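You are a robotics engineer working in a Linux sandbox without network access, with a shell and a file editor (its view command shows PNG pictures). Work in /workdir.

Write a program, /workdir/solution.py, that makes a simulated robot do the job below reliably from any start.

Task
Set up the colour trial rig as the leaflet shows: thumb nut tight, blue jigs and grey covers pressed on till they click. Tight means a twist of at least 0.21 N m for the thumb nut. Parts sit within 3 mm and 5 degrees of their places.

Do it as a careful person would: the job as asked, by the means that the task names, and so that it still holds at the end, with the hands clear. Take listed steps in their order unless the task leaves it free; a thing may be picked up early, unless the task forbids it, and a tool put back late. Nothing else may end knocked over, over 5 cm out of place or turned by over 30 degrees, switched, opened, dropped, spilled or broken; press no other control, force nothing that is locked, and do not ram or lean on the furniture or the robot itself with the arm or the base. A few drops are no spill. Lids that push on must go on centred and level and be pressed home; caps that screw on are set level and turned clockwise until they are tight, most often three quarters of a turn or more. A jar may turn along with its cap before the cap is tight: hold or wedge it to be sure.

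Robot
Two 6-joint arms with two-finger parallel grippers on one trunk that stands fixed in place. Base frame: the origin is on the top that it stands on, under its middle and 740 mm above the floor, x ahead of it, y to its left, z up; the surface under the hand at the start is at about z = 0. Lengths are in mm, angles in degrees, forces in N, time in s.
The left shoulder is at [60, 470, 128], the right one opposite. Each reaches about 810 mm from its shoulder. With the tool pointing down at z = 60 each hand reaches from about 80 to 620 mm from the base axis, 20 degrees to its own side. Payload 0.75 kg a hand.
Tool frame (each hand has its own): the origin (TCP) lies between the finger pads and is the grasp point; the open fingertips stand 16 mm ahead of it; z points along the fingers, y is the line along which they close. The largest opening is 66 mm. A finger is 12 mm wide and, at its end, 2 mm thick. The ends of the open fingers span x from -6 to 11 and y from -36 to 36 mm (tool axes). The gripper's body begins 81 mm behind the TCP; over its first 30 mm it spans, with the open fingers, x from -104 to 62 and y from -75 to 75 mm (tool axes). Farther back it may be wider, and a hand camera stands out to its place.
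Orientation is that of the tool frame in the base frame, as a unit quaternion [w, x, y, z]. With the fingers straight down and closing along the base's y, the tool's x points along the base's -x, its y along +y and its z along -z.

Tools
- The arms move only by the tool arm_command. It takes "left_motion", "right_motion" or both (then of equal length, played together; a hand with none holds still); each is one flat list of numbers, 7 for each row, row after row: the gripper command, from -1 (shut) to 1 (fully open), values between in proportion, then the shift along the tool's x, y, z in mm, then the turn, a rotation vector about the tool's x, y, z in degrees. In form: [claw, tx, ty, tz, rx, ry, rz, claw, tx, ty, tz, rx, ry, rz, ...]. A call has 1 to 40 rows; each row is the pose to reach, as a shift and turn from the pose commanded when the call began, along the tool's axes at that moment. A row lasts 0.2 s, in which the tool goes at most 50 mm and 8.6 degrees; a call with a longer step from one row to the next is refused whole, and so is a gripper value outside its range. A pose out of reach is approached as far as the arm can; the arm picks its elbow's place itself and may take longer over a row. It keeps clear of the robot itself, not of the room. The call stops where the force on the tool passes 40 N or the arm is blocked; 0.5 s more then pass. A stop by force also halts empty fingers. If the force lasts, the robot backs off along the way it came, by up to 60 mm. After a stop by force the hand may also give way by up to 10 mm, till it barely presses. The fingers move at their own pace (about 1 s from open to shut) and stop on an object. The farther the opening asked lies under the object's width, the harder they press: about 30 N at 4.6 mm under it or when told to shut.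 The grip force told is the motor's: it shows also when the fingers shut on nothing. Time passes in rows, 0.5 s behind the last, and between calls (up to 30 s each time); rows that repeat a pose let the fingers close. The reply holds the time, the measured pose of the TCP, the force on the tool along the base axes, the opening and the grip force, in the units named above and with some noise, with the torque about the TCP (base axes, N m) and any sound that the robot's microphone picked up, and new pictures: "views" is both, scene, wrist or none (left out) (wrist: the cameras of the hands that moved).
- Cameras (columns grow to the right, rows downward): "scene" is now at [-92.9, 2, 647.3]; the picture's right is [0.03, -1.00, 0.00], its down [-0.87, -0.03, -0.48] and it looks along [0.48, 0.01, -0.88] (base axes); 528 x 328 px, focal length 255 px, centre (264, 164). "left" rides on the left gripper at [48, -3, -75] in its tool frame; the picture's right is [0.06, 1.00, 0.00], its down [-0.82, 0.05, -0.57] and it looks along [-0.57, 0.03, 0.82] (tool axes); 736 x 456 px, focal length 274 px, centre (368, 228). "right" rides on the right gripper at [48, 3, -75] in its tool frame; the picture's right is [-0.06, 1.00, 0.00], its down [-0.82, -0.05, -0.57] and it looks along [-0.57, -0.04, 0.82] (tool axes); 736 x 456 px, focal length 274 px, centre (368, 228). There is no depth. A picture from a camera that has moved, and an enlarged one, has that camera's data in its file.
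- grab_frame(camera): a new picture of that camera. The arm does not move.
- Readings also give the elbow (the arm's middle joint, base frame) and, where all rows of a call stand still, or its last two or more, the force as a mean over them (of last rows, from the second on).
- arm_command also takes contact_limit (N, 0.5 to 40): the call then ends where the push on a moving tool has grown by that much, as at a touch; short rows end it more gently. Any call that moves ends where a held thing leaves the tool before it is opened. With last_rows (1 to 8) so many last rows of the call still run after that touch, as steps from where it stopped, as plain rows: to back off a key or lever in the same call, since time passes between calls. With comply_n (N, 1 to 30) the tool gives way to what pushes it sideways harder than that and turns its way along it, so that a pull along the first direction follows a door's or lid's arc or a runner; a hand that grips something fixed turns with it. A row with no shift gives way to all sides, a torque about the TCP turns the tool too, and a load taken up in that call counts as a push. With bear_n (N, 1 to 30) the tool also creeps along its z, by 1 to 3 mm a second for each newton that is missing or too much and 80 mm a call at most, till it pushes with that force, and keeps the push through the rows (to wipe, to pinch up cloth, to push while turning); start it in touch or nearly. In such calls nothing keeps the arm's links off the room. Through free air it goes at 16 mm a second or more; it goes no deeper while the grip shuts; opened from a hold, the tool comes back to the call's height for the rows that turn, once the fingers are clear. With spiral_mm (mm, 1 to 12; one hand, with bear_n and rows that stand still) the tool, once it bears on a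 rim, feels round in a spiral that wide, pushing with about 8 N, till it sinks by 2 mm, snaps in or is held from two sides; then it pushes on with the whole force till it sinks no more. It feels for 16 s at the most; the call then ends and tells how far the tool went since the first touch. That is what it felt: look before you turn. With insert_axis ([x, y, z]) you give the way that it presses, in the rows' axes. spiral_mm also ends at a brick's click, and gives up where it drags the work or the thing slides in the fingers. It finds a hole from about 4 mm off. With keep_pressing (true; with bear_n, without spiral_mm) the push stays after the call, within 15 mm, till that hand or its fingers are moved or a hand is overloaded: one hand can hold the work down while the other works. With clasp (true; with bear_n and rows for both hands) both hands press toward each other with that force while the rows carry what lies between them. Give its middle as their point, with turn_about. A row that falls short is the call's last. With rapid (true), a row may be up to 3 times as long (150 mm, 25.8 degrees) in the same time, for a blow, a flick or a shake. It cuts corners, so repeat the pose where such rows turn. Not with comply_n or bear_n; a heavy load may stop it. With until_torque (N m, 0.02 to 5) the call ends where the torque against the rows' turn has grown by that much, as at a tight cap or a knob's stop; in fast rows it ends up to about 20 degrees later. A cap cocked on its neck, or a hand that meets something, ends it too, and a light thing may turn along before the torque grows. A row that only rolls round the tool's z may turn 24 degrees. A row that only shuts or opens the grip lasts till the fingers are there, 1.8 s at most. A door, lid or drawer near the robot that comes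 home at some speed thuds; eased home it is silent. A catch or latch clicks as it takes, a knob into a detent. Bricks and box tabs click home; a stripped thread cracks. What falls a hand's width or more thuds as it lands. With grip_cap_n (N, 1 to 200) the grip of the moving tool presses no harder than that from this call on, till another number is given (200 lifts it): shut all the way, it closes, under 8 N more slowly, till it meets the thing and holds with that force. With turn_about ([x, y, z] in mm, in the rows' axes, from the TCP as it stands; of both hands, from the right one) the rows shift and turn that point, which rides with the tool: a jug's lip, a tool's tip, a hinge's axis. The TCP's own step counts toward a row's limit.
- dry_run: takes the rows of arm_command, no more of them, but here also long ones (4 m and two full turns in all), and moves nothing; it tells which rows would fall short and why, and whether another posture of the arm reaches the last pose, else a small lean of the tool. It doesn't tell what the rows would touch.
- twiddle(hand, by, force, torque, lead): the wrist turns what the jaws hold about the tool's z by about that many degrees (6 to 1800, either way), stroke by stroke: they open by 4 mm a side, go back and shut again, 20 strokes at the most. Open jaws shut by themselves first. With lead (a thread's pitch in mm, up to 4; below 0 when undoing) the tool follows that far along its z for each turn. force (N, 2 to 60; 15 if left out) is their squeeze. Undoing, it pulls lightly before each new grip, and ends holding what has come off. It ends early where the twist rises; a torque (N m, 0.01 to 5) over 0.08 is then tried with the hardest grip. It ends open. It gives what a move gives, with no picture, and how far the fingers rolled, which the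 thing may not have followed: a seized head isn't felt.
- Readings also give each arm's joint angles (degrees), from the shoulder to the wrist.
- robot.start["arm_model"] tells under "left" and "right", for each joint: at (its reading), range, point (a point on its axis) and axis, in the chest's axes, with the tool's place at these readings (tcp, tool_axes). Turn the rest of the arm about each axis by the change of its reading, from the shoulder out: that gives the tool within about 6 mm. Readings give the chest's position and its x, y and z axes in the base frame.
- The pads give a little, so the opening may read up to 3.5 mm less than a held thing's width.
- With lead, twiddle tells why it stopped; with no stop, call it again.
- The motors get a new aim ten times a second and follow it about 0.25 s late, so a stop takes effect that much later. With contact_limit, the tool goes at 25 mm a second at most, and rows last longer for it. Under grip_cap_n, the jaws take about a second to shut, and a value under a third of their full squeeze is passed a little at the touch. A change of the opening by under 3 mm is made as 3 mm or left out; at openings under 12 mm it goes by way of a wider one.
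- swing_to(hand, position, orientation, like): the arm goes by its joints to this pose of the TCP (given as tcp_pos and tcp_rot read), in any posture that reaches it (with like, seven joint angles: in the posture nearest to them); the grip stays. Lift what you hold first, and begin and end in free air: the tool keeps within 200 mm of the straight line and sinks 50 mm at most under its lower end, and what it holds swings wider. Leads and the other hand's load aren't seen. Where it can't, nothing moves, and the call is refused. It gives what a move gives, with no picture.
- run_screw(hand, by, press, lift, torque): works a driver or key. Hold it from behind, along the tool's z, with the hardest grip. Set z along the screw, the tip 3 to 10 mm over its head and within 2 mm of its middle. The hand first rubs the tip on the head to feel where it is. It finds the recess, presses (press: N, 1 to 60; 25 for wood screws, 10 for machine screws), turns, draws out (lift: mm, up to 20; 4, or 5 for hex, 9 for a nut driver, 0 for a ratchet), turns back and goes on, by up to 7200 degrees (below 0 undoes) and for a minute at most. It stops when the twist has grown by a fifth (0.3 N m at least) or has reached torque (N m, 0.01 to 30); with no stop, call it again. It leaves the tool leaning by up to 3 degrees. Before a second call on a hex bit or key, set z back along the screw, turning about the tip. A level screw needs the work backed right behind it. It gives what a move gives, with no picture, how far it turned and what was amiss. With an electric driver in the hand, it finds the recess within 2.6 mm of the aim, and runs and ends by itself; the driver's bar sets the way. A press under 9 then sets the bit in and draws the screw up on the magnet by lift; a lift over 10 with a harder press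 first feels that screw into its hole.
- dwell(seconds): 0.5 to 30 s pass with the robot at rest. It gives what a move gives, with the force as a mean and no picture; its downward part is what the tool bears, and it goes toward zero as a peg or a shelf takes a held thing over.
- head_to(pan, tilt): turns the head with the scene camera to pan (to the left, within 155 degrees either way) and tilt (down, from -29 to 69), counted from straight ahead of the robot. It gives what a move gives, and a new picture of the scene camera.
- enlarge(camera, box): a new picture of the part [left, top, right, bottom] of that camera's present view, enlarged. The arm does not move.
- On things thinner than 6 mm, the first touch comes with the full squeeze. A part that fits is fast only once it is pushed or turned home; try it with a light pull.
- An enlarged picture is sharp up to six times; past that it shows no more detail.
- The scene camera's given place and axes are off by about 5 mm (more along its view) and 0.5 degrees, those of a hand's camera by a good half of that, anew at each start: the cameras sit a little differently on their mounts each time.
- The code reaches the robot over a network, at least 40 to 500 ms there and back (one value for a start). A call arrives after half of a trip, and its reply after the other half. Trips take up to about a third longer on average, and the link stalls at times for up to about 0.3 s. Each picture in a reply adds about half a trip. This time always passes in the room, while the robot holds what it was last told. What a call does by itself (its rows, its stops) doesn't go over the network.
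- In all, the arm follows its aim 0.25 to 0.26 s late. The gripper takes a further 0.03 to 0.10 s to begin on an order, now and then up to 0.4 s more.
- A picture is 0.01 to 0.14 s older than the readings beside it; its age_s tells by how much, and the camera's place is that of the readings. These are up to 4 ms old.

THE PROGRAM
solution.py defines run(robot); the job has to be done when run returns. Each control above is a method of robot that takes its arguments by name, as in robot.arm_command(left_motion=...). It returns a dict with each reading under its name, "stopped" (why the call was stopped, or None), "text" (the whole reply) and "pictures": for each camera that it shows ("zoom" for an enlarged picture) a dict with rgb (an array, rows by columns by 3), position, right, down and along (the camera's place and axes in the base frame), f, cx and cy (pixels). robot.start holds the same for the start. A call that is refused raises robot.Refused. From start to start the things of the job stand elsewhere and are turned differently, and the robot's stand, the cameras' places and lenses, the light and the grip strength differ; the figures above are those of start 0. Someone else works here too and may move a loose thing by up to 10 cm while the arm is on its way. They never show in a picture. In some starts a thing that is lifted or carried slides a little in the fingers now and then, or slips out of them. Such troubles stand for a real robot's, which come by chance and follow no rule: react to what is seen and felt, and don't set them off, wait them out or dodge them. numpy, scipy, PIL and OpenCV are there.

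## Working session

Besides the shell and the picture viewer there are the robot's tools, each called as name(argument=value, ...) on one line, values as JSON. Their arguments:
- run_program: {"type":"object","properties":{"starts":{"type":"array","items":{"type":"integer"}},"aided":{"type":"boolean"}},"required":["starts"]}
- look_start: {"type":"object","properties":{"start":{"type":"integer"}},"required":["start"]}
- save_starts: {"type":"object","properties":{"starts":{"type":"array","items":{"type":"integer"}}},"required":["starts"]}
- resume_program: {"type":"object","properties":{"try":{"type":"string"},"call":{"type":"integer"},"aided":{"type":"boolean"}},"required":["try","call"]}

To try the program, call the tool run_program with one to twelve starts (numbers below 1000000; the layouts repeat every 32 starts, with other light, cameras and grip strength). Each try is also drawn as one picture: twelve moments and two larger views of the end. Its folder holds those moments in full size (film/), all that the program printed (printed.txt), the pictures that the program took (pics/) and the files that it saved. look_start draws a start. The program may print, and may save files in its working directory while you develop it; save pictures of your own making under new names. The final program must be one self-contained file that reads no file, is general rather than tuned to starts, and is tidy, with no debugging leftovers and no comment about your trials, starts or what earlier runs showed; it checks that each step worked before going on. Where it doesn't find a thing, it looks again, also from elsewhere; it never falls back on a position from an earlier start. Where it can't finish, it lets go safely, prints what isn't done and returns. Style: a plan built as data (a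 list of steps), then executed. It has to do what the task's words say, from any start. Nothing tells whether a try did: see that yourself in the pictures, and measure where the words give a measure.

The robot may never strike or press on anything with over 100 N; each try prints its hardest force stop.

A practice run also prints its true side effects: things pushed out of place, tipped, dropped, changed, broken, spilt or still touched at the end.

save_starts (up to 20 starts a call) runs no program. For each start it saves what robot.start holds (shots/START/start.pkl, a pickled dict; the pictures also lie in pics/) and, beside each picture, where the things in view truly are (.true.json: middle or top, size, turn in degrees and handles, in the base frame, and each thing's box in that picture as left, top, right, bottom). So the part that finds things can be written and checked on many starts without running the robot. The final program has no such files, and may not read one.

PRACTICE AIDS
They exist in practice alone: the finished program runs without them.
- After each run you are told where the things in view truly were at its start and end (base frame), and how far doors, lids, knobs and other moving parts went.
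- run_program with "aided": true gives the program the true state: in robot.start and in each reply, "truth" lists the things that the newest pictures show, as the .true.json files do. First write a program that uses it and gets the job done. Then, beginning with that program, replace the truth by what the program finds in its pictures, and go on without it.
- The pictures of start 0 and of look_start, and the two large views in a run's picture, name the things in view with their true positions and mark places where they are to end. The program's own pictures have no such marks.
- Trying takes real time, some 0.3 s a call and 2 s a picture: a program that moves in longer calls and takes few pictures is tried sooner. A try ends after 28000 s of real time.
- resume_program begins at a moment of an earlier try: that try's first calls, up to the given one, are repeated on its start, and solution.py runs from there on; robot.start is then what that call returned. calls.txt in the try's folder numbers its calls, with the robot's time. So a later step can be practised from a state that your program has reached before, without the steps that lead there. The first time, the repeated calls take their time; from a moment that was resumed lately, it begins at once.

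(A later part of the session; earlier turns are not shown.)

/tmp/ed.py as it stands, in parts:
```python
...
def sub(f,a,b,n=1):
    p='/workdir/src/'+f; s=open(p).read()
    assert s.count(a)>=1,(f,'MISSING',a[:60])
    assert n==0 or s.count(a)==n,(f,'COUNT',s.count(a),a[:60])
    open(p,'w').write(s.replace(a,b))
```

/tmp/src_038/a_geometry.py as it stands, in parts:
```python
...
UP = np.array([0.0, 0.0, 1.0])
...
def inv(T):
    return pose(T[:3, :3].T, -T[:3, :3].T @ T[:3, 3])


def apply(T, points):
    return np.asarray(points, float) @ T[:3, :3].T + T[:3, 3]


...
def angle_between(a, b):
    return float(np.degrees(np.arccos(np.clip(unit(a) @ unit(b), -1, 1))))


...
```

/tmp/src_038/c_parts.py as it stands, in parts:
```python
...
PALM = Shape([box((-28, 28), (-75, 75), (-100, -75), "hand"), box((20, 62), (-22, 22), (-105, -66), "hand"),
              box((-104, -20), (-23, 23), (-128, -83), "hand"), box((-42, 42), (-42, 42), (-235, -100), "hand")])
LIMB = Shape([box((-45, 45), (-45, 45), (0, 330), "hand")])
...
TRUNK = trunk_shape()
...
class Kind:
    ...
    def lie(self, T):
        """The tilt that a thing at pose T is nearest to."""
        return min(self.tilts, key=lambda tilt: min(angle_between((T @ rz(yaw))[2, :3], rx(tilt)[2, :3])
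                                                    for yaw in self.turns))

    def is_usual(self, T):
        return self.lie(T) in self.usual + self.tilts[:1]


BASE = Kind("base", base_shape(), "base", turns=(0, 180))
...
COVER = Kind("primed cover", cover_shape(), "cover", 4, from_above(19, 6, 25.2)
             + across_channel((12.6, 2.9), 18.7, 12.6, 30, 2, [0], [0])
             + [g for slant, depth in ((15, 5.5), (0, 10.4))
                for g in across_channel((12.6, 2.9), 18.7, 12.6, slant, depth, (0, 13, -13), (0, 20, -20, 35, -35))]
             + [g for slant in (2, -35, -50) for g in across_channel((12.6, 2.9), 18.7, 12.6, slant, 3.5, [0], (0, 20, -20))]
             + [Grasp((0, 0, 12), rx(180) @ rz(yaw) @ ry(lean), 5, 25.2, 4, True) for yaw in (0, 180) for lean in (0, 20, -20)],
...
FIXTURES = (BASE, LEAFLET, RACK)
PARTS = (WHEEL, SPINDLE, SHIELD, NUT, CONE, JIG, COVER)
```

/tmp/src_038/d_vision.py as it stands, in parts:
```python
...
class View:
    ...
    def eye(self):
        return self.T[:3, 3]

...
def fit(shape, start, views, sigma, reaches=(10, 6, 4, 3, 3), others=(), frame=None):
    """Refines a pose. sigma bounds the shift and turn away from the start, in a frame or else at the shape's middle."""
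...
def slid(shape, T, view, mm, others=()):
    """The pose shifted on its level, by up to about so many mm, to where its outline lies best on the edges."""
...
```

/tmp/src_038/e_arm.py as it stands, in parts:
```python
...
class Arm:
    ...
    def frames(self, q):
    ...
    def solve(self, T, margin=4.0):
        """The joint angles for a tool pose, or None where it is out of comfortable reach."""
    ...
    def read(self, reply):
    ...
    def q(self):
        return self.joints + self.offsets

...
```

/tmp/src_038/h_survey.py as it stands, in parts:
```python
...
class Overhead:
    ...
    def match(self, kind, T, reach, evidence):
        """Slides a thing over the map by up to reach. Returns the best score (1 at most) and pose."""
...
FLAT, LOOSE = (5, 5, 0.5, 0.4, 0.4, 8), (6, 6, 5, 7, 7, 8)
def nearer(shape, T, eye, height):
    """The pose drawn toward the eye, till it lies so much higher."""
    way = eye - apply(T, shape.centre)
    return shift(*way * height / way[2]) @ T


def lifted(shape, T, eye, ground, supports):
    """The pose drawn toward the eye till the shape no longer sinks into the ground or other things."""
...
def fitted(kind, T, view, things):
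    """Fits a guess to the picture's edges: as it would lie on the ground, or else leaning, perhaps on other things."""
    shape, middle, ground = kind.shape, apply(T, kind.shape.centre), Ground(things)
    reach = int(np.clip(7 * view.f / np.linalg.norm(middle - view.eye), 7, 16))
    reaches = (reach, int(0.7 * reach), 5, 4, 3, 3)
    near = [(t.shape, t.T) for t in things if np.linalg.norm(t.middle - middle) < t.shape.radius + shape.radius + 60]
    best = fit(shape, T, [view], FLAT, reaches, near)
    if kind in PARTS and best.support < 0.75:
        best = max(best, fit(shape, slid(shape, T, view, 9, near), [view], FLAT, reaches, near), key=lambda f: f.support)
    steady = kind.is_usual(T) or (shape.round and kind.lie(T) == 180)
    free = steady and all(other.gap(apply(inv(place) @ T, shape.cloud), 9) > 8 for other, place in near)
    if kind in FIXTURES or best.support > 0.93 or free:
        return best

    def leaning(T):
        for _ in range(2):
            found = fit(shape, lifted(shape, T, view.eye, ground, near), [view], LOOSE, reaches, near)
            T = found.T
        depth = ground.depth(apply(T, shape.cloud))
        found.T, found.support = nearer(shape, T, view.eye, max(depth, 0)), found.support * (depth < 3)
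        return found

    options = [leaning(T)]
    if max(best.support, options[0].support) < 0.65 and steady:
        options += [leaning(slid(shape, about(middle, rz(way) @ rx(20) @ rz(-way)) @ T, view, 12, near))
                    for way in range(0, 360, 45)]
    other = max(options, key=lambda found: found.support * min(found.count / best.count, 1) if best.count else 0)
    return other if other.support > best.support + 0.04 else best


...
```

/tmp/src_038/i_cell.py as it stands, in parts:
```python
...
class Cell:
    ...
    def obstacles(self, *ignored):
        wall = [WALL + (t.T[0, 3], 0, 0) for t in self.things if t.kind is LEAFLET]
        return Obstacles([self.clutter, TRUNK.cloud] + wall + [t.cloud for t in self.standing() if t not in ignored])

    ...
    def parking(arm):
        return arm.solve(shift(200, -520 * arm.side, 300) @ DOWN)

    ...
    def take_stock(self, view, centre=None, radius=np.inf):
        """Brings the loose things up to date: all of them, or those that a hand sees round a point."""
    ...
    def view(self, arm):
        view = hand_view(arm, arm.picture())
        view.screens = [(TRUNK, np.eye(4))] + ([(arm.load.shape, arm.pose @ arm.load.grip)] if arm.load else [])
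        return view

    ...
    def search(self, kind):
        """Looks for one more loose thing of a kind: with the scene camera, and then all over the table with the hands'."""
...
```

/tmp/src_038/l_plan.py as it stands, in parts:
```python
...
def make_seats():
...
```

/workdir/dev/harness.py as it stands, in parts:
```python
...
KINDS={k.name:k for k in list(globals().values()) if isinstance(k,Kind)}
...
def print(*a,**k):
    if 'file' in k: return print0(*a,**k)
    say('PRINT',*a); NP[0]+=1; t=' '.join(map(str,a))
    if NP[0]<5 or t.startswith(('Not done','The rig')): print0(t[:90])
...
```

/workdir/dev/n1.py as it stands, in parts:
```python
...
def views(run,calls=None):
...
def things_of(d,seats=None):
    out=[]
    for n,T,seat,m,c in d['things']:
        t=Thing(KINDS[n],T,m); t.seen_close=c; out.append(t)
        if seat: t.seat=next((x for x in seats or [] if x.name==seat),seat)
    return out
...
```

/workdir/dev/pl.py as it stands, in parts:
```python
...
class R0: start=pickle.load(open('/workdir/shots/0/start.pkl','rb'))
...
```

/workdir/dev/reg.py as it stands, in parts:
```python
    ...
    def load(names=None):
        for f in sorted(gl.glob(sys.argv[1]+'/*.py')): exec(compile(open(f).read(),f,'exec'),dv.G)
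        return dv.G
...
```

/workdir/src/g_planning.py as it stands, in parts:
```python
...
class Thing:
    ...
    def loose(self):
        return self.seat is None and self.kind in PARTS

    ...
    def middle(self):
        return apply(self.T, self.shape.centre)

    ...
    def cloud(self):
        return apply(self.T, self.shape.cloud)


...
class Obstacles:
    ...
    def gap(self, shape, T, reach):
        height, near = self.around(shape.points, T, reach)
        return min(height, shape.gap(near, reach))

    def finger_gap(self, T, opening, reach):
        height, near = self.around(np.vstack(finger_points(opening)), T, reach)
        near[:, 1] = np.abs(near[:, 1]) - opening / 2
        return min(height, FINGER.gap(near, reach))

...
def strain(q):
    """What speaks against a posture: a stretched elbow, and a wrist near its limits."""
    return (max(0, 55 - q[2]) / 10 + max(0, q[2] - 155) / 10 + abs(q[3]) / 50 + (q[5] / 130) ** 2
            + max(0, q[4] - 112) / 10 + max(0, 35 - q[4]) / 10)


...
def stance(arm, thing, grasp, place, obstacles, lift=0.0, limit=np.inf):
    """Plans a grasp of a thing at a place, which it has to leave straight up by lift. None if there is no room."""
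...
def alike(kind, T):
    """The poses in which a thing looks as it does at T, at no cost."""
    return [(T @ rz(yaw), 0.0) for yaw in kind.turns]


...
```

View /tmp/m1.png

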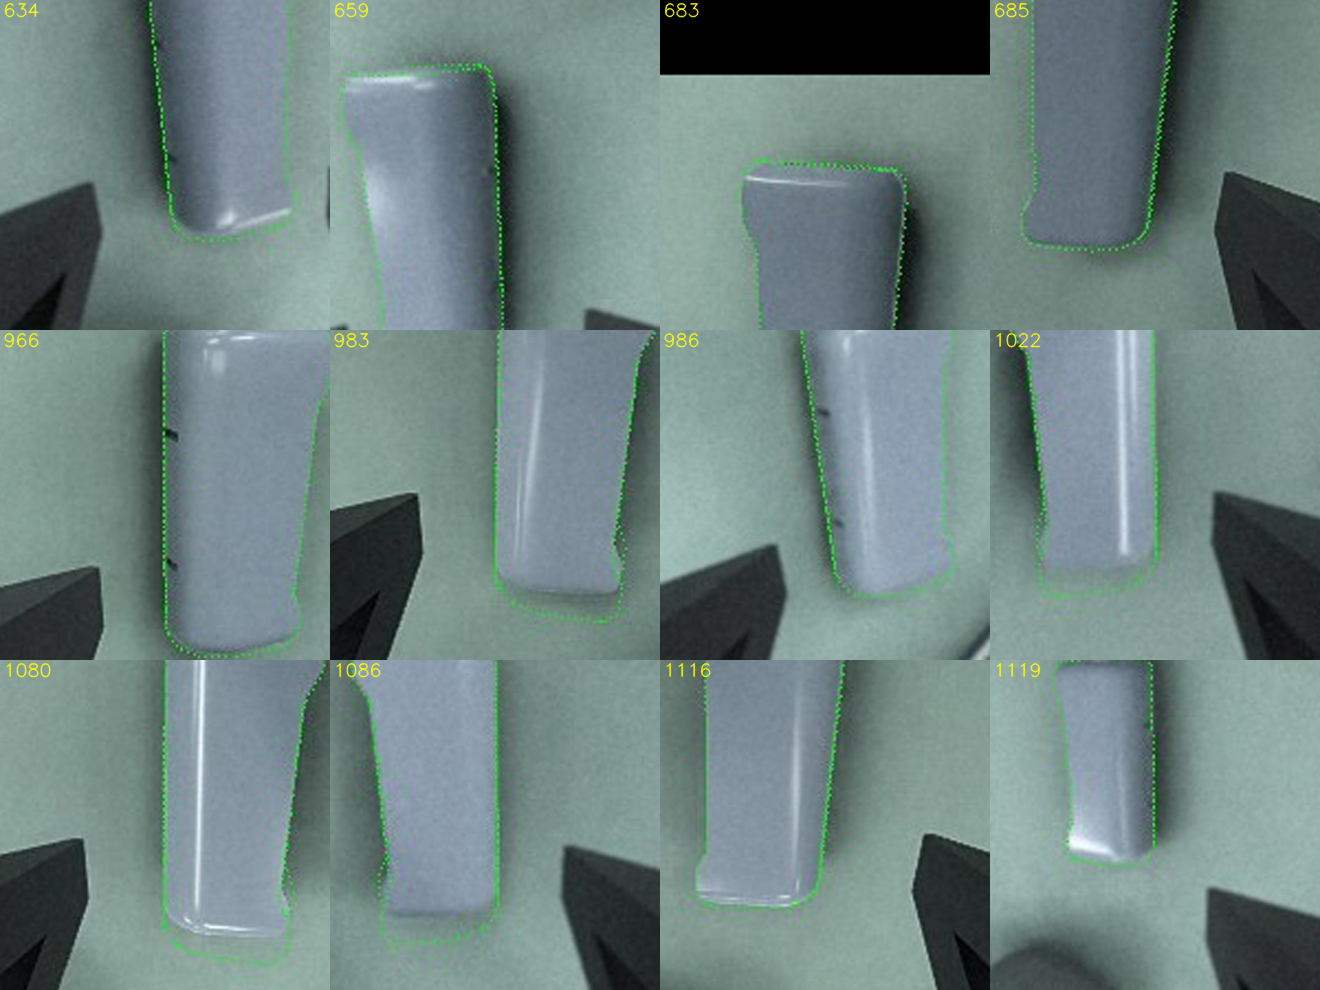

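```bash
cd /workdir && cat > dev/st.py <<'E'
import sys; sys.path.insert(0,'/workdir/dev')
from pl import *
def cell_at(run,call):
    """the cell as known just after the hand's view at call (things from the next logged view)"""
    L=pickle.load(open('/workdir/runs/%s/log.pkl'%run,'rb')); d=next(x for x in L if x['call']>call)
    seats=make_seats(); c=Cell(R0,seats); c.things=things_of(d,seats); c.rig=next(t for t in c.things if t.kind is BASE); c.upset={KINDS[k] for k in d['upset']}
    for t in c.things:
        if t.seat: t.seat.thing=t
    for a in c.arms: a.joints=c.parking(a)
    return c
if __name__=='__main__':
    for call in (964,966):
        c=cell_at('038_start73',call); t=c.loose(COVER)[0]; O=c.obstacles(t); print(call,t.middle,angle_between(t.T[:3,2],UP),t.cloud[:,2].min())
        for gi in (8,9):
            g=COVER.grasps[gi]
            for P,_ in alike(COVER,t.T):
                for arm in c.arms:
                    T=P@g.T; q=arm.solve(T)
                    if q is None or T[2,2]>-0.25: continue
                    fr=arm.frames(q); op=g.width+8; s=stance(arm,t,g,P,O)
                    print('  ',gi,arm.name,'f%.1f p%.1f l%.1f'%(O.finger_gap(T,op,6),O.gap(PALM,T,11),O.gap(LIMB,fr[2],11)),q.round(),'strain %.1f'%strain(q),s and round(s.cost,1))
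E
python3 dev/st.py
```

```text
964 [149.9   27.82  12.54] 90.02963570832722 -0.10522172517801742
   8 left f1.6 p11.0 l11.0 [ 80.  50.  55.  -5. 105.  81.] strain 0.5 None
   8 right f1.6 p11.0 l11.0 [ 77.  22. 107.  17.  23.  63.] strain 1.7 3.7
   9 left f1.6 p11.0 l11.0 [ 81.  49.  56.  -5. 105. -99.] strain 0.7 2.7
   9 right f1.6 p11.0 l11.0 [  77.   21.  107.   16.   23. -116.] strain 2.3 4.3
966 [149.94  26.34  12.36] 90.02269739348398 -0.2990530468807773
   8 left f1.4 p11.0 l11.0 [ 80.  50.  55.  -5. 105.  81.] strain 0.5 None
   8 right f1.4 p11.0 l11.0 [ 77.  21. 107.  17.  23.  62.] strain 1.7 None
   9 left f1.4 p11.0 l11.0 [ 81.  50.  55.  -5. 105. -99.] strain 0.7 None
   9 right f1.4 p11.0 l11.0 [  77.   21.  107.   16.   23. -116.] strain 2.3 None
```

```bash
cd /workdir && cat > dev/miss.py <<'E'
import re,glob,sys,collections
st=collections.defaultdict(lambda:[0,0]); 
for f in sorted(sum((glob.glob('/workdir/runs/%s_*/trace.txt'%b) for b in sys.argv[1:]),[])):
    L=open(f).read().split('\n'); cur=None
    for i,l in enumerate(L):
        m=re.search(r'CARRY (.*?) (left|right) grasp (\d+) \((\S+) (\S+)',l)
        if m: cur=(m[1],int(m[3]),m[2],m[4],m[5])
        m=re.search(r'MOVE \S+ (.*?) \[\s*(\S+)\s+(\S+).*\] (left|right) final cost \S+ grasp (\d+)',l)
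        if m: cur=(m[1],-1,m[4],m[2],m[3])
        if cur and re.search(r'  open 0.0 ->',l):
            miss=any('was missed' in x for x in L[i+1:i+3]); st[cur[:2]][0]+=1; st[cur[:2]][1]+=miss
            if miss: print(f.split('/')[-2],l[:60],cur)
            cur=None
for k in sorted(st): print(k,st[k],end='; ')
E
python3 dev/miss.py 034 035 036 037 038; echo; grep -h PRINT runs/03[5-8]_*/trace.txt | sed -e 's/^\[[0-9]*\] PRINT //' -e 's/\(far\|near\) \(left\|right\) //' | cut -c1-110 | sort | uniq -c | sort -rn
```

```text
034_start12 [92]   open 0.0 -> 0.0  23N moved [ 1.4 -0.8 10.8] ('drive wheel', 23, 'left', '263.0', '96.9')
034_start12 [116]   open 0.0 -> 50.5  25N moved [-0.9 -1.8  3.2] ('drive wheel', 24, 'left', '237.4', '166.9')
034_start12 [144]   open 0.0 -> 0.0  19N moved [ 3.4 -0.4 13.6] ('drive wheel', 26, 'left', '227.6', '159.3')
034_start3 [108]   open 0.0 -> 49.8  32N moved [1.8 2.9 5.8] ('drive wheel', 25, 'right', '119.0', '-172.8')
034_start3 [132]   open 0.0 -> 49.0  32N moved [2.1 3.  5.2] ('drive wheel', 25, 'right', '119.8', '-172.2')
034_start3 [155]   open 0.0 -> 0.0  26N moved [-0.3 -0.1 -0.6] ('drive wheel', 15, 'right', '120.8', '-170.8')
036_start33 [603]   open 0.0 -> 0.5  29N moved [0.6 0.4 0.8] ('primed cover', 8, 'right', '325.4', '-196.6')
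036_start33 [1429]   open 0.0 -> 0.0  26N moved [ 0.8 -0.1  0.1] ('primed cover', 9, 'right', '466.8', '-307.2')
036_start43 [61]   open 0.0 -> 24.1  33N moved [1.  0.1 4.9] ('primed cover', 14, 'right', '475.1', '71.2')
036_start44 [566]   open 0.0 -> 0.0  26N moved [0.1 1.2 1.2] ('primed cover', 11, 'right', '100.2', '-230.6')
037_start65 [791]   open 0.0 -> 25.7  33N moved [0.8 1.5 2.5] ('primed cover', 9, 'right', '167.4', '-93.4')
037_start66 [59]   open 0.0 -> 0.0  26N moved [ 0.2  0.  -0.7] ('drive wheel', -1, 'left', '229.', '177.')
038_start64 [88]   open 0.0 -> 0.0  26N moved [-0.3  0.  -0.8] ('drive wheel', -1, 'left', '231.', '205.')
038_start73 [640]   open 0.0 -> 0.0  19N moved [-0.   1.8  6.9] ('primed cover', 8, 'right', '119.2', '-80.2')
038_start73 [664]   open 0.0 -> 0.0  18N moved [0.3 0.8 6.9] ('primed cover', 9, 'right', '120.8', '-82.2')
038_start73 [1029]   open 0.0 -> 0.0  22N moved [-0.3  1.2  3.3] ('primed cover', 73, 'right', '163.6', '34.9')
038_start73 [1123]   open 0.0 -> 0.0  22N moved [1.3 2.7 4.8] ('primed cover', 9, 'right', '141.9', '42.7')
038_start81 [669]   open 0.0 -> 25.2  34N moved [1.3 0.7 4.3] ('primed cover', 9, 'right', '565.4', '-307.1')
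038_start83 [524]   open 0.0 -> 0.0  26N moved [-0.5  1.7  0.6] ('trial jig', 27, 'right', '437.2', '-254.5')
('drip cone', -1) [144, 0]; ('drive wheel', -1) [41, 2]; ('drive wheel', 0) [2, 0]; ('drive wheel', 1) [1, 0]; ('drive wheel', 4) [2, 0]; ('drive wheel', 5) [2, 0]; ('drive wheel', 15) [1, 1]; ('drive wheel', 23) [1, 1]; ('drive wheel', 24) [1, 1]; ('drive wheel', 25) [2, 2]; ('drive wheel', 26) [1, 1]; ('primed cover', -1) [138, 0]; ('primed cover', 8) [76, 2]; ('primed cover', 9) [78, 5]; ('primed cover', 10) [30, 0]; ('primed cover', 11) [31, 1]; ('primed cover', 14) [1, 1]; ('primed cover', 18) [1, 0]; ('primed cover', 19) [1, 0]; ('primed cover', 68) [1, 0]; ('primed cover', 70) [36, 0]; ('primed cover', 71) [2, 0]; ('primed cover', 72) [8, 0]; ('primed cover', 73) [31, 1]; ('primed cover', 74) [1, 0]; ('primed cover', 75) [3, 0]; ('primed cover', 76) [6, 0]; ('primed cover', 77) [2, 0]; ('primed cover', 78) [6, 0]; ('primed cover', 79) [1, 0]; ('primed cover', 81) [1, 0]; ('primed cover', 82) [3, 0]; ('primed cover', 85) [3, 0]; ('primed cover', 93) [3, 0]; ('spray shield', -1) [36, 0]; ('thumb nut', -1) [38, 0]; ('thumb nut', 15) [1, 0]; ('thumb nut', 16) [1, 0]; ('thumb nut', 18) [2, 0]; ('thumb nut', 24) [1, 0]; ('trial jig', -1) [147, 0]; ('trial jig', 24) [14, 0]; ('trial jig', 25) [1, 0]; ('trial jig', 26) [2, 0]; ('trial jig', 27) [14, 1]; ('trial jig', 32) [1, 0]; ('trial jig', 35) [1, 0]; ('trial jig', 40) [1, 0]; ('trial jig', 72) [4, 0]; ('trial jig', 75) [1, 0]; ('trial jig', 78) [6, 0]; ('trial jig', 84) [2, 0]; ('trial jig', 90) [1, 0]; ('wheel spindle', -1) [146, 0]; ('wheel spindle', 0) [14, 0]; ('wheel spindle', 2) [4, 0]; ('wheel spindle', 3) [5, 0]; ('wheel spindle', 4) [1, 0]; 
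     33 The rig is set up.
     10 Could not put on the cover: no way to take a primed cover.
      9 Could not put on the cover: the primed cover was missed.
      9 Could not put on the cover: no primed cover could be taken up.
      8 Could not put on the jig: no way to take a trial jig.
      5 Could not put on the cover: the right arm stopped: out of reach.
      3 Not done: put on the cover; press home the near right cover; straighten the near right cover; check the far le
      3 Could not put on the jig: the right arm stopped: stopped in row 5 (right hand): the held thing left the tool; 
      2 Could not put on the drive wheel: the drive wheel was missed.
      2 Could not put on the cover: the right hand does not get to its place.
      2 Could not back thumb nut: no thumb nut could be taken up.
      1 Not done: put on the jig; turn the near right jig; press home the near right jig; straighten the near right ji
      1 Not done: back thumb nut; flip drive wheel; back drive wheel; clear.
      1 Could not turn the jig: the far left jig was missed.
      1 Could not straighten the cover: the right hand does not get to its place.
      1 Could not put on the thumb nut: the left arm stopped: stopped in row 5 (left hand): the held thing left the to
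      1 Could not put on the spindle: the right arm stopped: stopped in row 6 (right hand): the held thing left the to
      1 Could not put on the spindle: the left arm stopped: stopped in row 3 (left hand): the held thing left the tool
      1 Could not put on the jig: the trial jig was missed.
      1 Could not put on the jig: the right arm stopped: stopped in row 6 (right hand): the held thing left the tool; 
      1 Could not put on the jig: the right arm stopped: stopped in row 3 (right hand): the held thing left the tool; 
      1 Could not put on the jig: the right arm stopped: stopped in row 14 (right hand): the held thing left the tool;
      1 Could not put on the jig: the right arm stopped: out of reach.
      1 Could not put on the drive wheel: the right arm stopped: stopped in row 6 (right hand): the held thing left th
      1 Could not put on the drive wheel: the left arm stopped: stopped in row 7 (left hand): the held thing left the 
      1 Could not put on the cover: the right arm stopped: stopped in row 6 (right hand): the force on the tool passed
      1 Could not put on the cover: the right arm stopped: stopped in row 5 (right hand): the force on the tool passed
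      1 Could not put on the cover: the right arm stopped: stopped in row 4 (right hand): the arm was blocked (hand on
      1 Could not put on the cover: the right arm stopped: stopped in row 38 (right hand): the held thing left the too
      1 Could not put on the cover: the right arm stopped: stopped in row 3 (right hand): the held thing left the tool
      1 Could not put on the cover: the right arm stopped: stopped in row 29 (right hand): the held thing left the too
      1 Could not put on the cover: the right arm stopped: stopped in row 17 (right hand): the held thing left the too
      1 Could not put on the cover: the right arm stopped: stopped in row 14 (right hand): the held thing left the too
      1 Could not put on the cover: the right arm stopped: stopped in row 11 (right hand): the force on the tool passe
      1 Could not put on the cover: the left arm stopped: stopped in row 1 (left hand): the force on the tool passed i
      1 Could not press home the cover: the far left cover has not clicked.
      1 Could not make room round the base: the primed cover was missed.
      1 Could not make room round the base: the left arm stopped: stopped in row 7 (left hand): the held thing left th
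      1 Could not make room round the base: the left arm stopped: stopped in row 16 (left hand): the held thing left t
      1 Could not flip thumb nut: the left arm stopped: stopped in row 8 (left hand): the held thing left the tool; th
      1 Could not back thumb nut: the left arm stopped: out of reach.
      1 Could not back thumb nut: no way to take a thumb nut.
```

```bash
cd /workdir && cat > dev/restock.py <<'E'
"""restock.py OUT RUN... : repeats the hand's close looks offline"""
import sys; sys.path.insert(0,'/workdir/dev')
from pl import *
import re
out={}
for run in sys.argv[2:]:
    calls={int(m[1]) for l in open('/workdir/runs/%s/trace.txt'%run) for m in [re.match(r'\[(\d+)\]  stock',l)] if m}
    for v in views(run,calls):
        d=v.d
        if d['arm']=='scene' or d['load'] or not d['upset']: continue
        seats=make_seats(); c=Cell(R0,seats); c.things=things_of(d,seats); c.rig=next(t for t in c.things if t.kind is BASE); c.upset={KINDS[k] for k in d['upset']}
        if not c.loose(): continue
        v.screens=[(TRUNK,np.eye(4))]; t=min(c.loose(),key=lambda t:np.linalg.norm(t.middle-d['tool'][:3,3]))
        if t.kind not in c.upset: continue
        c.take_stock(v,t.middle,t.shape.radius+65)
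        if t in c.things: out[run,d['call']]=(t.kind.name,t.middle.round(1),round(angle_between(t.T[:3,2],UP)),round(t.merit,2),round(t.cloud[:,2].min(),1))
        else: out[run,d['call']]=None
pickle.dump(out,open(sys.argv[1],'wb')); print(len(out))
E
grep -l "left the tool" runs/03[5-8]_*/trace.txt | cut -d/ -f2 > /tmp/droplist; echo 038_start73 >> /tmp/droplist; cat /tmp/droplist | tr '\n' ' '; time python3 dev/restock.py /tmp/rs0.pkl $(sort -u /tmp/droplist)
```

```text
035_start3 036_start40 036_start45 036_start47 036_start48 037_start70 037_start75 037_start80 038_start64 038_start71 038_start79 038_start97 038_start73 
Still running in the background as job /tmp/bash_jobs.1000/0d06180f1757 (pid 11560).
```

```bash
cd /workdir && cat /tmp/bash_jobs.1000/0d06180f1757/rc /tmp/bash_jobs.1000/0d06180f1757/stdout /tmp/bash_jobs.1000/0d06180f1757/stderr; ps aux | grep restock | head -3; diff -r /tmp/src_038 src && echo same
```

```text
0
035_start3 036_start40 036_start45 036_start47 036_start48 037_start70 037_start75 037_start80 038_start64 038_start71 038_start79 038_start97 038_start73 380

real	11m43.368s
user	11m38.330s
sys	0m2.241s
agent    11591  0.0  0.0   4320  2684 ?        S    23:03   0:00 grep restock
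same
```

```bash
cd /workdir && python3 - <<'E'
import sys; sys.path.insert(0,'/tmp')
from ed import sub
sub('h_survey.py','''    best = fit(shape, T, [view], FLAT, reaches, near)
    if kind in PARTS and best.support < 0.75:
        best = max(best, fit(shape, slid(shape, T, view, 9, near), [view], FLAT, reaches, near), key=lambda f: f.support)
    steady = kind.is_usual(T) or (shape.round and kind.lie(T) == 180)
    free = steady and all(other.gap(apply(inv(place) @ T, shape.cloud), 9) > 8 for other, place in near)
    if kind in FIXTURES or best.support > 0.93 or free:
        return best

    def leaning(T):
        for _ in range(2):
            found = fit(shape, lifted(shape, T, view.eye, ground, near), [view], LOOSE, reaches, near)
            T = found.T
        depth = ground.depth(apply(T, shape.cloud))
        found.T, found.support = nearer(shape, T, view.eye, max(depth, 0)), found.support * (depth < 3)
        return found

''','''
    def alone(T):
        return all(other.gap(apply(inv(place) @ T, shape.cloud), 9) > 8 for other, place in near)

    def grounded(found):
        """Nothing lies in the ground, and what floats over it has to be borne by something."""
        depth = ground.depth(apply(found.T, shape.points))
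        found.support *= 0 if depth > 3 else 0.8 if depth < -3 and alone(found.T) else 1
        found.T = nearer(shape, found.T, view.eye, max(depth, 0))
        return found

    def leaning(T):
        for _ in range(2):
            found = fit(shape, lifted(shape, T, view.eye, ground, near), [view], LOOSE, reaches, near)
            T = found.T
        return grounded(found)

    best = fit(shape, T, [view], FLAT, reaches, near)
    if kind in FIXTURES:
        return best
    if best.support < 0.75:
        best = max(best, fit(shape, slid(shape, T, view, 9, near), [view], FLAT, reaches, near), key=lambda f: f.support)
    best, steady = grounded(best), kind.is_usual(T) or (shape.round and kind.lie(T) == 180)
    if best.support > 0.93 or (steady and alone(T)):
        return best
''')
E
grep -n "class Fit" -A12 src/d_vision.py | head -30; sed -n 1,60p src/b_shapes.py | grep -n "cloud\|points" | head; sed -n 60,108p src/b_shapes.py
```

```text
134:class Fit:
135-    """A pose found in pictures: support is the share of its outline that lies on edges."""
136-
137-    def __init__(self, T, support, count, information):
138-        self.T, self.support, self.count, self.information = T, support, count, information
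139-
140-
141-def fit(shape, start, views, sigma, reaches=(10, 6, 4, 3, 3), others=(), frame=None):
142-    """Refines a pose. sigma bounds the shift and turn away from the start, in a frame or else at the shape's middle."""
143-    frame = shift(*apply(start, shape.centre)) if frame is None else frame
144-    own = inv(frame) @ start
145-    to_frame = np.kron(np.eye(2), own[:3, :3])
146-    to_frame[:3, 3:] = np.radians(np.cross(own[:3, 3], own[:3, :3].T)).T
9:    def __init__(self, points, tag):
10:        hull = ConvexHull(points)
11:        self.points = np.asarray(points, float)[hull.vertices]
13:        self.facets, self.normals = hull.points[hull.simplices], hull.equations[:, :3]
14:        self.low, self.high = self.points.min(0), self.points.max(0)
16:        self.radius = np.linalg.norm(self.points - self.centre, axis=1).max()
19:    def gap(self, points, reach):
20:        """How far the nearest of the points lies outside the body (reach at the most)."""
21:        near = points[np.all((points > self.low - reach) & (points < self.high + reach), axis=1)]
52:        self.points = np.vstack([s.points for s in self.solids] + self.curves)
    def cloud(self):
        return np.vstack([s.surface(self.spacing)[:, :3] for s in self.solids])

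    def entry(self, T, eye, rays):
        """Distance to the shape at pose T along world rays, and the solid that is met."""
        eye, rays = apply(inv(T), eye), rays @ T[:3, :3]
        t = np.array([s.entry(eye, rays) for s in self.solids] + [np.full(len(rays), np.inf)])
        return t.min(0), t.argmin(0)


def joined(members):
    """One shape from (shape, pose) pairs."""
    return Shape([Solid(apply(T, s.points), s.tag) for shape, T in members for s in shape.solids],
                 [apply(T, curve) for shape, T in members for curve in shape.curves])


def ring(radius, z, at=(0, 0), n=32):
    a = np.arange(n) * 2 * np.pi / n
    return np.c_[at[0] + radius * np.cos(a), at[1] + radius * np.sin(a), np.full(n, float(z))]


def turned(profile, tag, at=(0, 0), n=32):
    """A convex body of revolution from (radius, height) pairs."""
    return Solid(np.vstack([ring(r, z, at, n) for r, z in profile]), tag)


def corners(x, y, z):
    return np.array([(a, b, c) for a in x for b in y for c in z], float)


def box(x, y, z, tag):
    return Solid(corners(x, y, z), tag)


def circle(radius, z, at=(0, 0), n=32):
    return ring(radius, z, at, n)[np.r_[:n, 0]]


def bevelled(x, y, height, bevel, tag):
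    a, b, inner = x - bevel, y - bevel, (bevel, height - bevel)
    return Solid(np.vstack([corners((-x, x), (-b, b), inner), corners((-a, a), (-y, y), inner),
                            corners((-a, a), (-b, b), (0, height))]), tag)


def arch(x, radius, z):
    """A half circle across y that bulges upward from height z."""
    a = np.radians(np.arange(0, 181, 18))
    return np.c_[np.full(len(a), float(x)), radius * np.cos(a), z + radius * np.sin(a)]
```

```bash
cd /workdir && python3 - <<'E'
import sys; sys.path.insert(0,'/tmp')
from ed import sub
sub('h_survey.py','depth = ground.depth(apply(found.T, shape.points))','depth = ground.depth(apply(found.T, shape.cloud))')
E
(OMP_NUM_THREADS=1 nohup python3 dev/restock.py /tmp/rs1.pkl $(sort -u /tmp/droplist) > /tmp/rs1.log 2>&1 &) ; sleep 8; cat src/k_assembly.py
```

```text
# --------------------------------------------------------------------------
# Checking the parts on the rig
# --------------------------------------------------------------------------

LEANS = (0, 10, -10, 20, -20, 30, -30)
HOLDS = {JIG: [g for along in (15, -15) for g in from_above(88, 4, 20, (0, 180), LEANS, along)],
         COVER: from_above(19, 5, 25.2, (0, 180), LEANS)}  # for turning and pressing a part on its seat
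SURE, UNSURE = (1, 1, 0.6, 0.3, 0.3, 4), (1.5, 1.5, 4, 1.5, 1.5, 4)


class Seat:
    """A place on the rig. On its way down the part may land on a rim at the heights catches, and stops at rest.
    A part that sits on another has that one's seat as its host."""

    def __init__(self, name, kind, T, catches, rest=0.0, host=None):
        self.name, self.kind, self.T, self.catches, self.rest, self.host = name, kind, T, catches, rest, host
        self.thing, self.clicks_before, self.done = None, 0, set()

    def redo(self, action):
        self.done = {step for step in self.done if step.action is not action}

    def turn(self, angle):
        """Notes that the part has turned on its spindle."""
        for seat in filter(None, (self, self.host)):
            seat.thing.T = seat.thing.T @ rz(angle)

    def vacate(self):
        """Counts the part as loose again, and its steps as undone."""
        self.thing.seat, self.thing, self.done = None, None, set()


def sight(cell, seat, view, expected, sigma):
    """Fits a part on the rig; it may have been turned, or have stuck on its way down. None if it does not show clearly."""
    def clarity(found):
        return found.support * min(found.count / 45, 1)

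    found = cell.refit(seat.thing, view, sigma, expected)
    if found.support < 0.7:
        changes = [shift(z=catch - seat.rest) for catch in seat.catches]
        changes += [inv(expected) @ slid(seat.kind.shape, expected, view, 5, cell.neighbours(seat.thing))]
        changes += [rz(yaw) for yaw in range(-80, 81, 10) if yaw and seat.kind in HOLDS]
        best = max((cell.refit(seat.thing, view, sigma, expected @ change) for change in changes), key=clarity)
        found = best if clarity(best) > max(found.support + 0.15, 0.65) else found
    return found.T if clarity(found) > (0.3 if sigma is SURE and found.support > 0.75 else 0.55) else None


def locate(cell, seat, view):
    """The pose of a part on the rig, as the hand that took the view has to go by."""
    expected = cell.drift(view) @ seat.thing.T
    seen = sight(cell, seat, view, expected, SURE)
    seen = expected if seen is None else seen
    turn, top = heading((inv(expected) @ seen)[:3, 0]), seat.kind.shape.points[:, 2].max() * UP
    seat.turn(turn)
    if abs(turn) > 8:
        seat.redo(turn_round)
        raise Trouble("the %s has been turned" % seat.name)
    return shift(*apply(seen, top)[:2], (apply(expected, top) - top)[2]) @ rz(heading(seen[:3, 0]))


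def inspect(cell, seat, slanted=False):
    """Makes sure that a part is on its seat, from where the hand is or else from other sides. Returns its height over it."""
    thing, goal, T = seat.thing, cell.rig.T @ seat.T, None
    here = [cell.at_work] if cell.at_work and not slanted else []
    for arm in itertools.chain(here, cell.visit(thing, 3)):
        view = cell.view(arm)
        drift = cell.drift(view)
        seen = sight(cell, seat, view, drift @ thing.T, UNSURE)
        if seen is None:
            continue
        T, ray = inv(drift) @ seen, unit(apply(seen, thing.shape.centre) - view.eye)
        off = apply(T, thing.shape.centre) - apply(goal, thing.shape.centre)
        off -= ray * (off[:2] @ ray[:2]) / (ray[:2] @ ray[:2] + 0.05)  # distance is what a picture tells least well
        if np.hypot(*off[:2]) < 3.5 and -5 < off[2] < seat.rest + 5 and angle_between(T[:3, 2], UP) < 6:
            seat.turn(heading((inv(thing.T) @ T)[:3, 0]))
            return off[2]
    seat.vacate()
    if T is None:
        cell.forget(thing)
    else:
        thing.T = T
    raise Trouble("the %s is not in its place" % seat.name)


# --------------------------------------------------------------------------
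# Putting the rig together
# --------------------------------------------------------------------------

SEARCH = [(0, 0), (0, 0)] + [tuple(ring(radius, 0, n=6)[k, :2]) for radius in (1.3, 2.5) for k in (0, 3, 1, 4, 2, 5)]
PITCH, STROKE, TWIST = 1.25, 165, 0.33


def align(cell, put, seat):
    """Hovers over the seat, measuring both the grip and the rig. Returns the pose that the load is to reach."""
    arm, load = put.arm, put.arm.load
    on_host = seat.host and inv(seat.host.thing.T) @ put.place
    for _ in range(2):
        view = cell.view(arm)
        cell.check_grip(arm, view)
        place = locate(cell, seat.host, view) @ on_host if seat.host else cell.drift(view) @ put.place
        arm.glide(shift(z=seat.catches[0] + 7) @ place @ inv(load.grip), 10)
    return place


def thread_on(arm, seat, place):
    """Lowers the load past each catch, trying a little to the sides where it lands on a rim."""
    def above(height, aside=(0, 0)):
        return shift(*aside, height) @ place @ inv(arm.load.grip)

    for catch in seat.catches:
        for aside in SEARCH:
            if catch == seat.catches[0]:
                arm.settle(above(catch + 3, aside), 0.5, 2)
            else:
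                arm.glide(above(catch + 3, aside), 5, free=False)
            arm.glide(above(catch - 8, aside), 3, free=False)
            if (arm.pose @ arm.load.grip)[2, 3] - place[2, 3] < catch - 3.5:
                break
        else:
            raise Trouble("the %s does not go on" % seat.name)
    arm.glide(above(seat.rest - 1), 5, free=False)


def put_on(cell, seat):
    """Fetches a part and slides it down onto its seat."""
    kind, goal = seat.kind, cell.rig.T @ seat.T
    if seat.host:
        goal = seat.host.thing.T @ inv(seat.host.T) @ seat.T
    goals = [(goal @ rz(yaw), abs(yaw) / 180) for yaw in range(-180, 180, 15)] if kind is JIG else alike(kind, goal)
    put = fetch(cell, kind, goals, seat.catches[0])
    arm, thing = put.arm, put.arm.load.thing
    cell.travel(arm, put.loaded)
    seat.clicks_before = cell.clicks
    try:
        thread_on(arm, seat, align(cell, put, seat))
    except Trouble:
        if arm.holds():
            if seat.host:
                seat.host.redo(turn_round)
            raise
    let_go(put)
    thing.T, thing.seat, seat.thing = shift(z=seat.rest) @ (goal if seat.host else put.place), seat, thing
    inspect(cell, seat)


def upright(arm, point, roll):
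    """The posture with the tool straight down at a point, and the wrist rolled clockwise by so much."""
    return np.r_[arm.posture(shift(*point) @ rz(heading(point - arm.shoulder)) @ DOWN)[:5], roll * arm.side]


def over_nut(cell, seat):
    """Brings the open fingers round the nut, with the wrist wound back. Returns the arm and its TCP's place."""
    point = seat.thing.T[:3, 3] + (FINGERTIP + 1.5) * UP
    arm = min(cell.arms, key=lambda a: np.linalg.norm(point - a.shoulder))
    cell.travel(arm, upright(arm, point + 60 * UP, -STROKE), 42)
    point[:2] = locate(cell, seat, cell.view(arm))[:2, 3]
    close_in(arm, arm.tool(upright(arm, point, -STROKE)), 60)
    return arm, point


def off_nut(arm):
    arm.set_opening(42)
    arm.glide(shift(z=60) @ arm.pose, 12)


def set_height(cell, seat, height):
    seat.thing.T[2, 3] = (cell.rig.T @ seat.T)[2, 3] + np.clip(height, 0, seat.rest)


def run_down(cell, seat):
    """Turns the nut with a light grip, stroke by stroke, till it meets the shield."""
    arm, point = over_nut(cell, seat)
    lowest = (cell.rig.T @ seat.T)[2, 3] + FINGERTIP + 1.5
    for _ in range(10):
        arm.set_opening(0, most=12)
        point[2] = max(point[2] - PITCH * STROKE / 180, lowest)
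        try:
            arm.sweep([upright(arm, point, STROKE)], free=False, until_torque=0.12)
        except Stopped:
            break
        arm.set_opening(42)
        arm.sweep([upright(arm, point, -STROKE)])
    set_height(cell, seat, point[2] - lowest)
    off_nut(arm)
    height = inspect(cell, seat, slanted=True)
    set_height(cell, seat, height)
    if height > 2.5:
        raise Trouble("the thumb nut is not down")


def tighten(cell, seat):
    """Twists the nut with a firm grip, a little at a time, till the wrist feels that it is tight."""
    arm, point = over_nut(cell, seat)
    arm.set_opening(0)
    for roll in np.arange(2 - STROKE, 0, 2):
        arm.follow([upright(arm, point, roll)], free=False)
        if -arm.moment @ arm.pose[:3, 2] >= TWIST:
            set_height(cell, seat, 0)
            off_nut(arm)
            return
    seat.redo(run_down)
    raise Trouble("the thumb nut is not tight")


def stances_at(cell, thing):
    """The stances in which a hand can take hold of a part on its seat."""
    obstacles = cell.obstacles(thing)
    found = [stance(arm, thing, grasp, thing.T, obstacles, None) for arm in cell.arms for grasp in HOLDS[thing.kind]]
    for hold in filter(None, found):
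        hold.cost += hold.grasp.cost
        yield hold


def strokes(cell, thing, turns):
    """Ways to turn a seated part by one of some angles, or as far as an arm can: (cost, angle, first and last stance)."""
    obstacles = cell.obstacles(thing)
    for first, turn in itertools.product(stances_at(cell, thing), turns):
        arm, grasp = first.arm, first.grasp
        angles, last = [], arm.solve(thing.T @ grasp.T)
        for angle in np.linspace(0, turn, int(abs(turn) / 6) + 2)[1:]:
            q = arm.solve(thing.T @ rz(angle) @ grasp.T, 6)
            if q is None or np.abs(q - last).max() > 25 or obstacles.clearance(arm, q, first.opening, reach=3) < 3:
                break
            angles, last = [angle] + angles, q
        for angle in angles:
            end = stance(arm, thing, grasp, thing.T @ rz(angle), obstacles, None)
            if end:
                yield abs(turn - angle) / 6 + max(first.cost, end.cost + grasp.cost), angle, first, end
                break


def take_hold(cell, seat, hold, force):
    """Grips a part on its seat. Returns the part's pose as that hand sees it."""
    arm = hold.arm
    arm.tried.append(hold.tool)
    cell.travel(arm, hold.empty, hold.opening)
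    seen = locate(cell, seat, cell.view(arm))
    close_in(arm, seen @ hold.grasp.T, np.linalg.norm(hold.way(hold.empty)))
    arm.set_opening(0, most=force)
    if abs(arm.width - hold.grasp.width) > 4:
        raise Trouble("the %s was missed" % seat.name)
    return seen


def turn_round(cell, seat):
    """Looks at a jig or a cover, and turns it on its spindle till it points as in the leaflet."""
    thing, goal = seat.thing, cell.rig.T @ seat.T
    for _ in range(8):
        inspect(cell, seat)
        off = heading((inv(thing.T) @ goal)[:3, 0])
        if abs(off) < 2:
            return
        turns = [off] + [off - 360 * np.sign(off)] * int(abs(off) > 120)
        best = min(strokes(cell, thing, turns), key=lambda option: option[0], default=None)
        if best is None:
            break
        _, _, first, end = best
        arm, grasp = first.arm, first.grasp
        seen = take_hold(cell, seat, first, 15)
        turn = best[1] + heading((inv(thing.T) @ first.place)[:3, 0])
        arm.follow([arm.posture(seen @ rz(turn * share) @ grasp.T) for share in eased(abs(turn) / 6)], free=False)
        seat.turn(turn)
        let_go(end)
    raise Trouble("the %s is turned wrongly" % seat.name)


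def press_home(cell, seat):
    """Holds a part firmly and presses it down, harder and harder till it clicks; else it is to be put on anew."""
    for _ in range(2):
        if cell.clicks > seat.clicks_before:
            break
        hold = min(stances_at(cell, seat.thing), key=lambda option: option.cost, default=None)
        if hold is None:
            raise Trouble("no way to press the %s" % seat.name)
        arm = hold.arm
        take_hold(cell, seat, hold, 200)
        q, start = arm.q, arm.pose[:3, 3]
        with contextlib.suppress(Stopped):
            for force in range(4, 46, 3):
                arm.follow([q], free=False, push=(0, 0, -force), rest=2)
                if cell.clicks > seat.clicks_before or np.linalg.norm(arm.pose[:3, 3] - start) > 9:
                    break
        arm.follow([arm.q], free=False)
        let_go(hold)
    if cell.clicks == seat.clicks_before:
        seat.vacate()
        raise Trouble("the %s has not clicked" % seat.name)
    set_height(cell, seat, 0)
```

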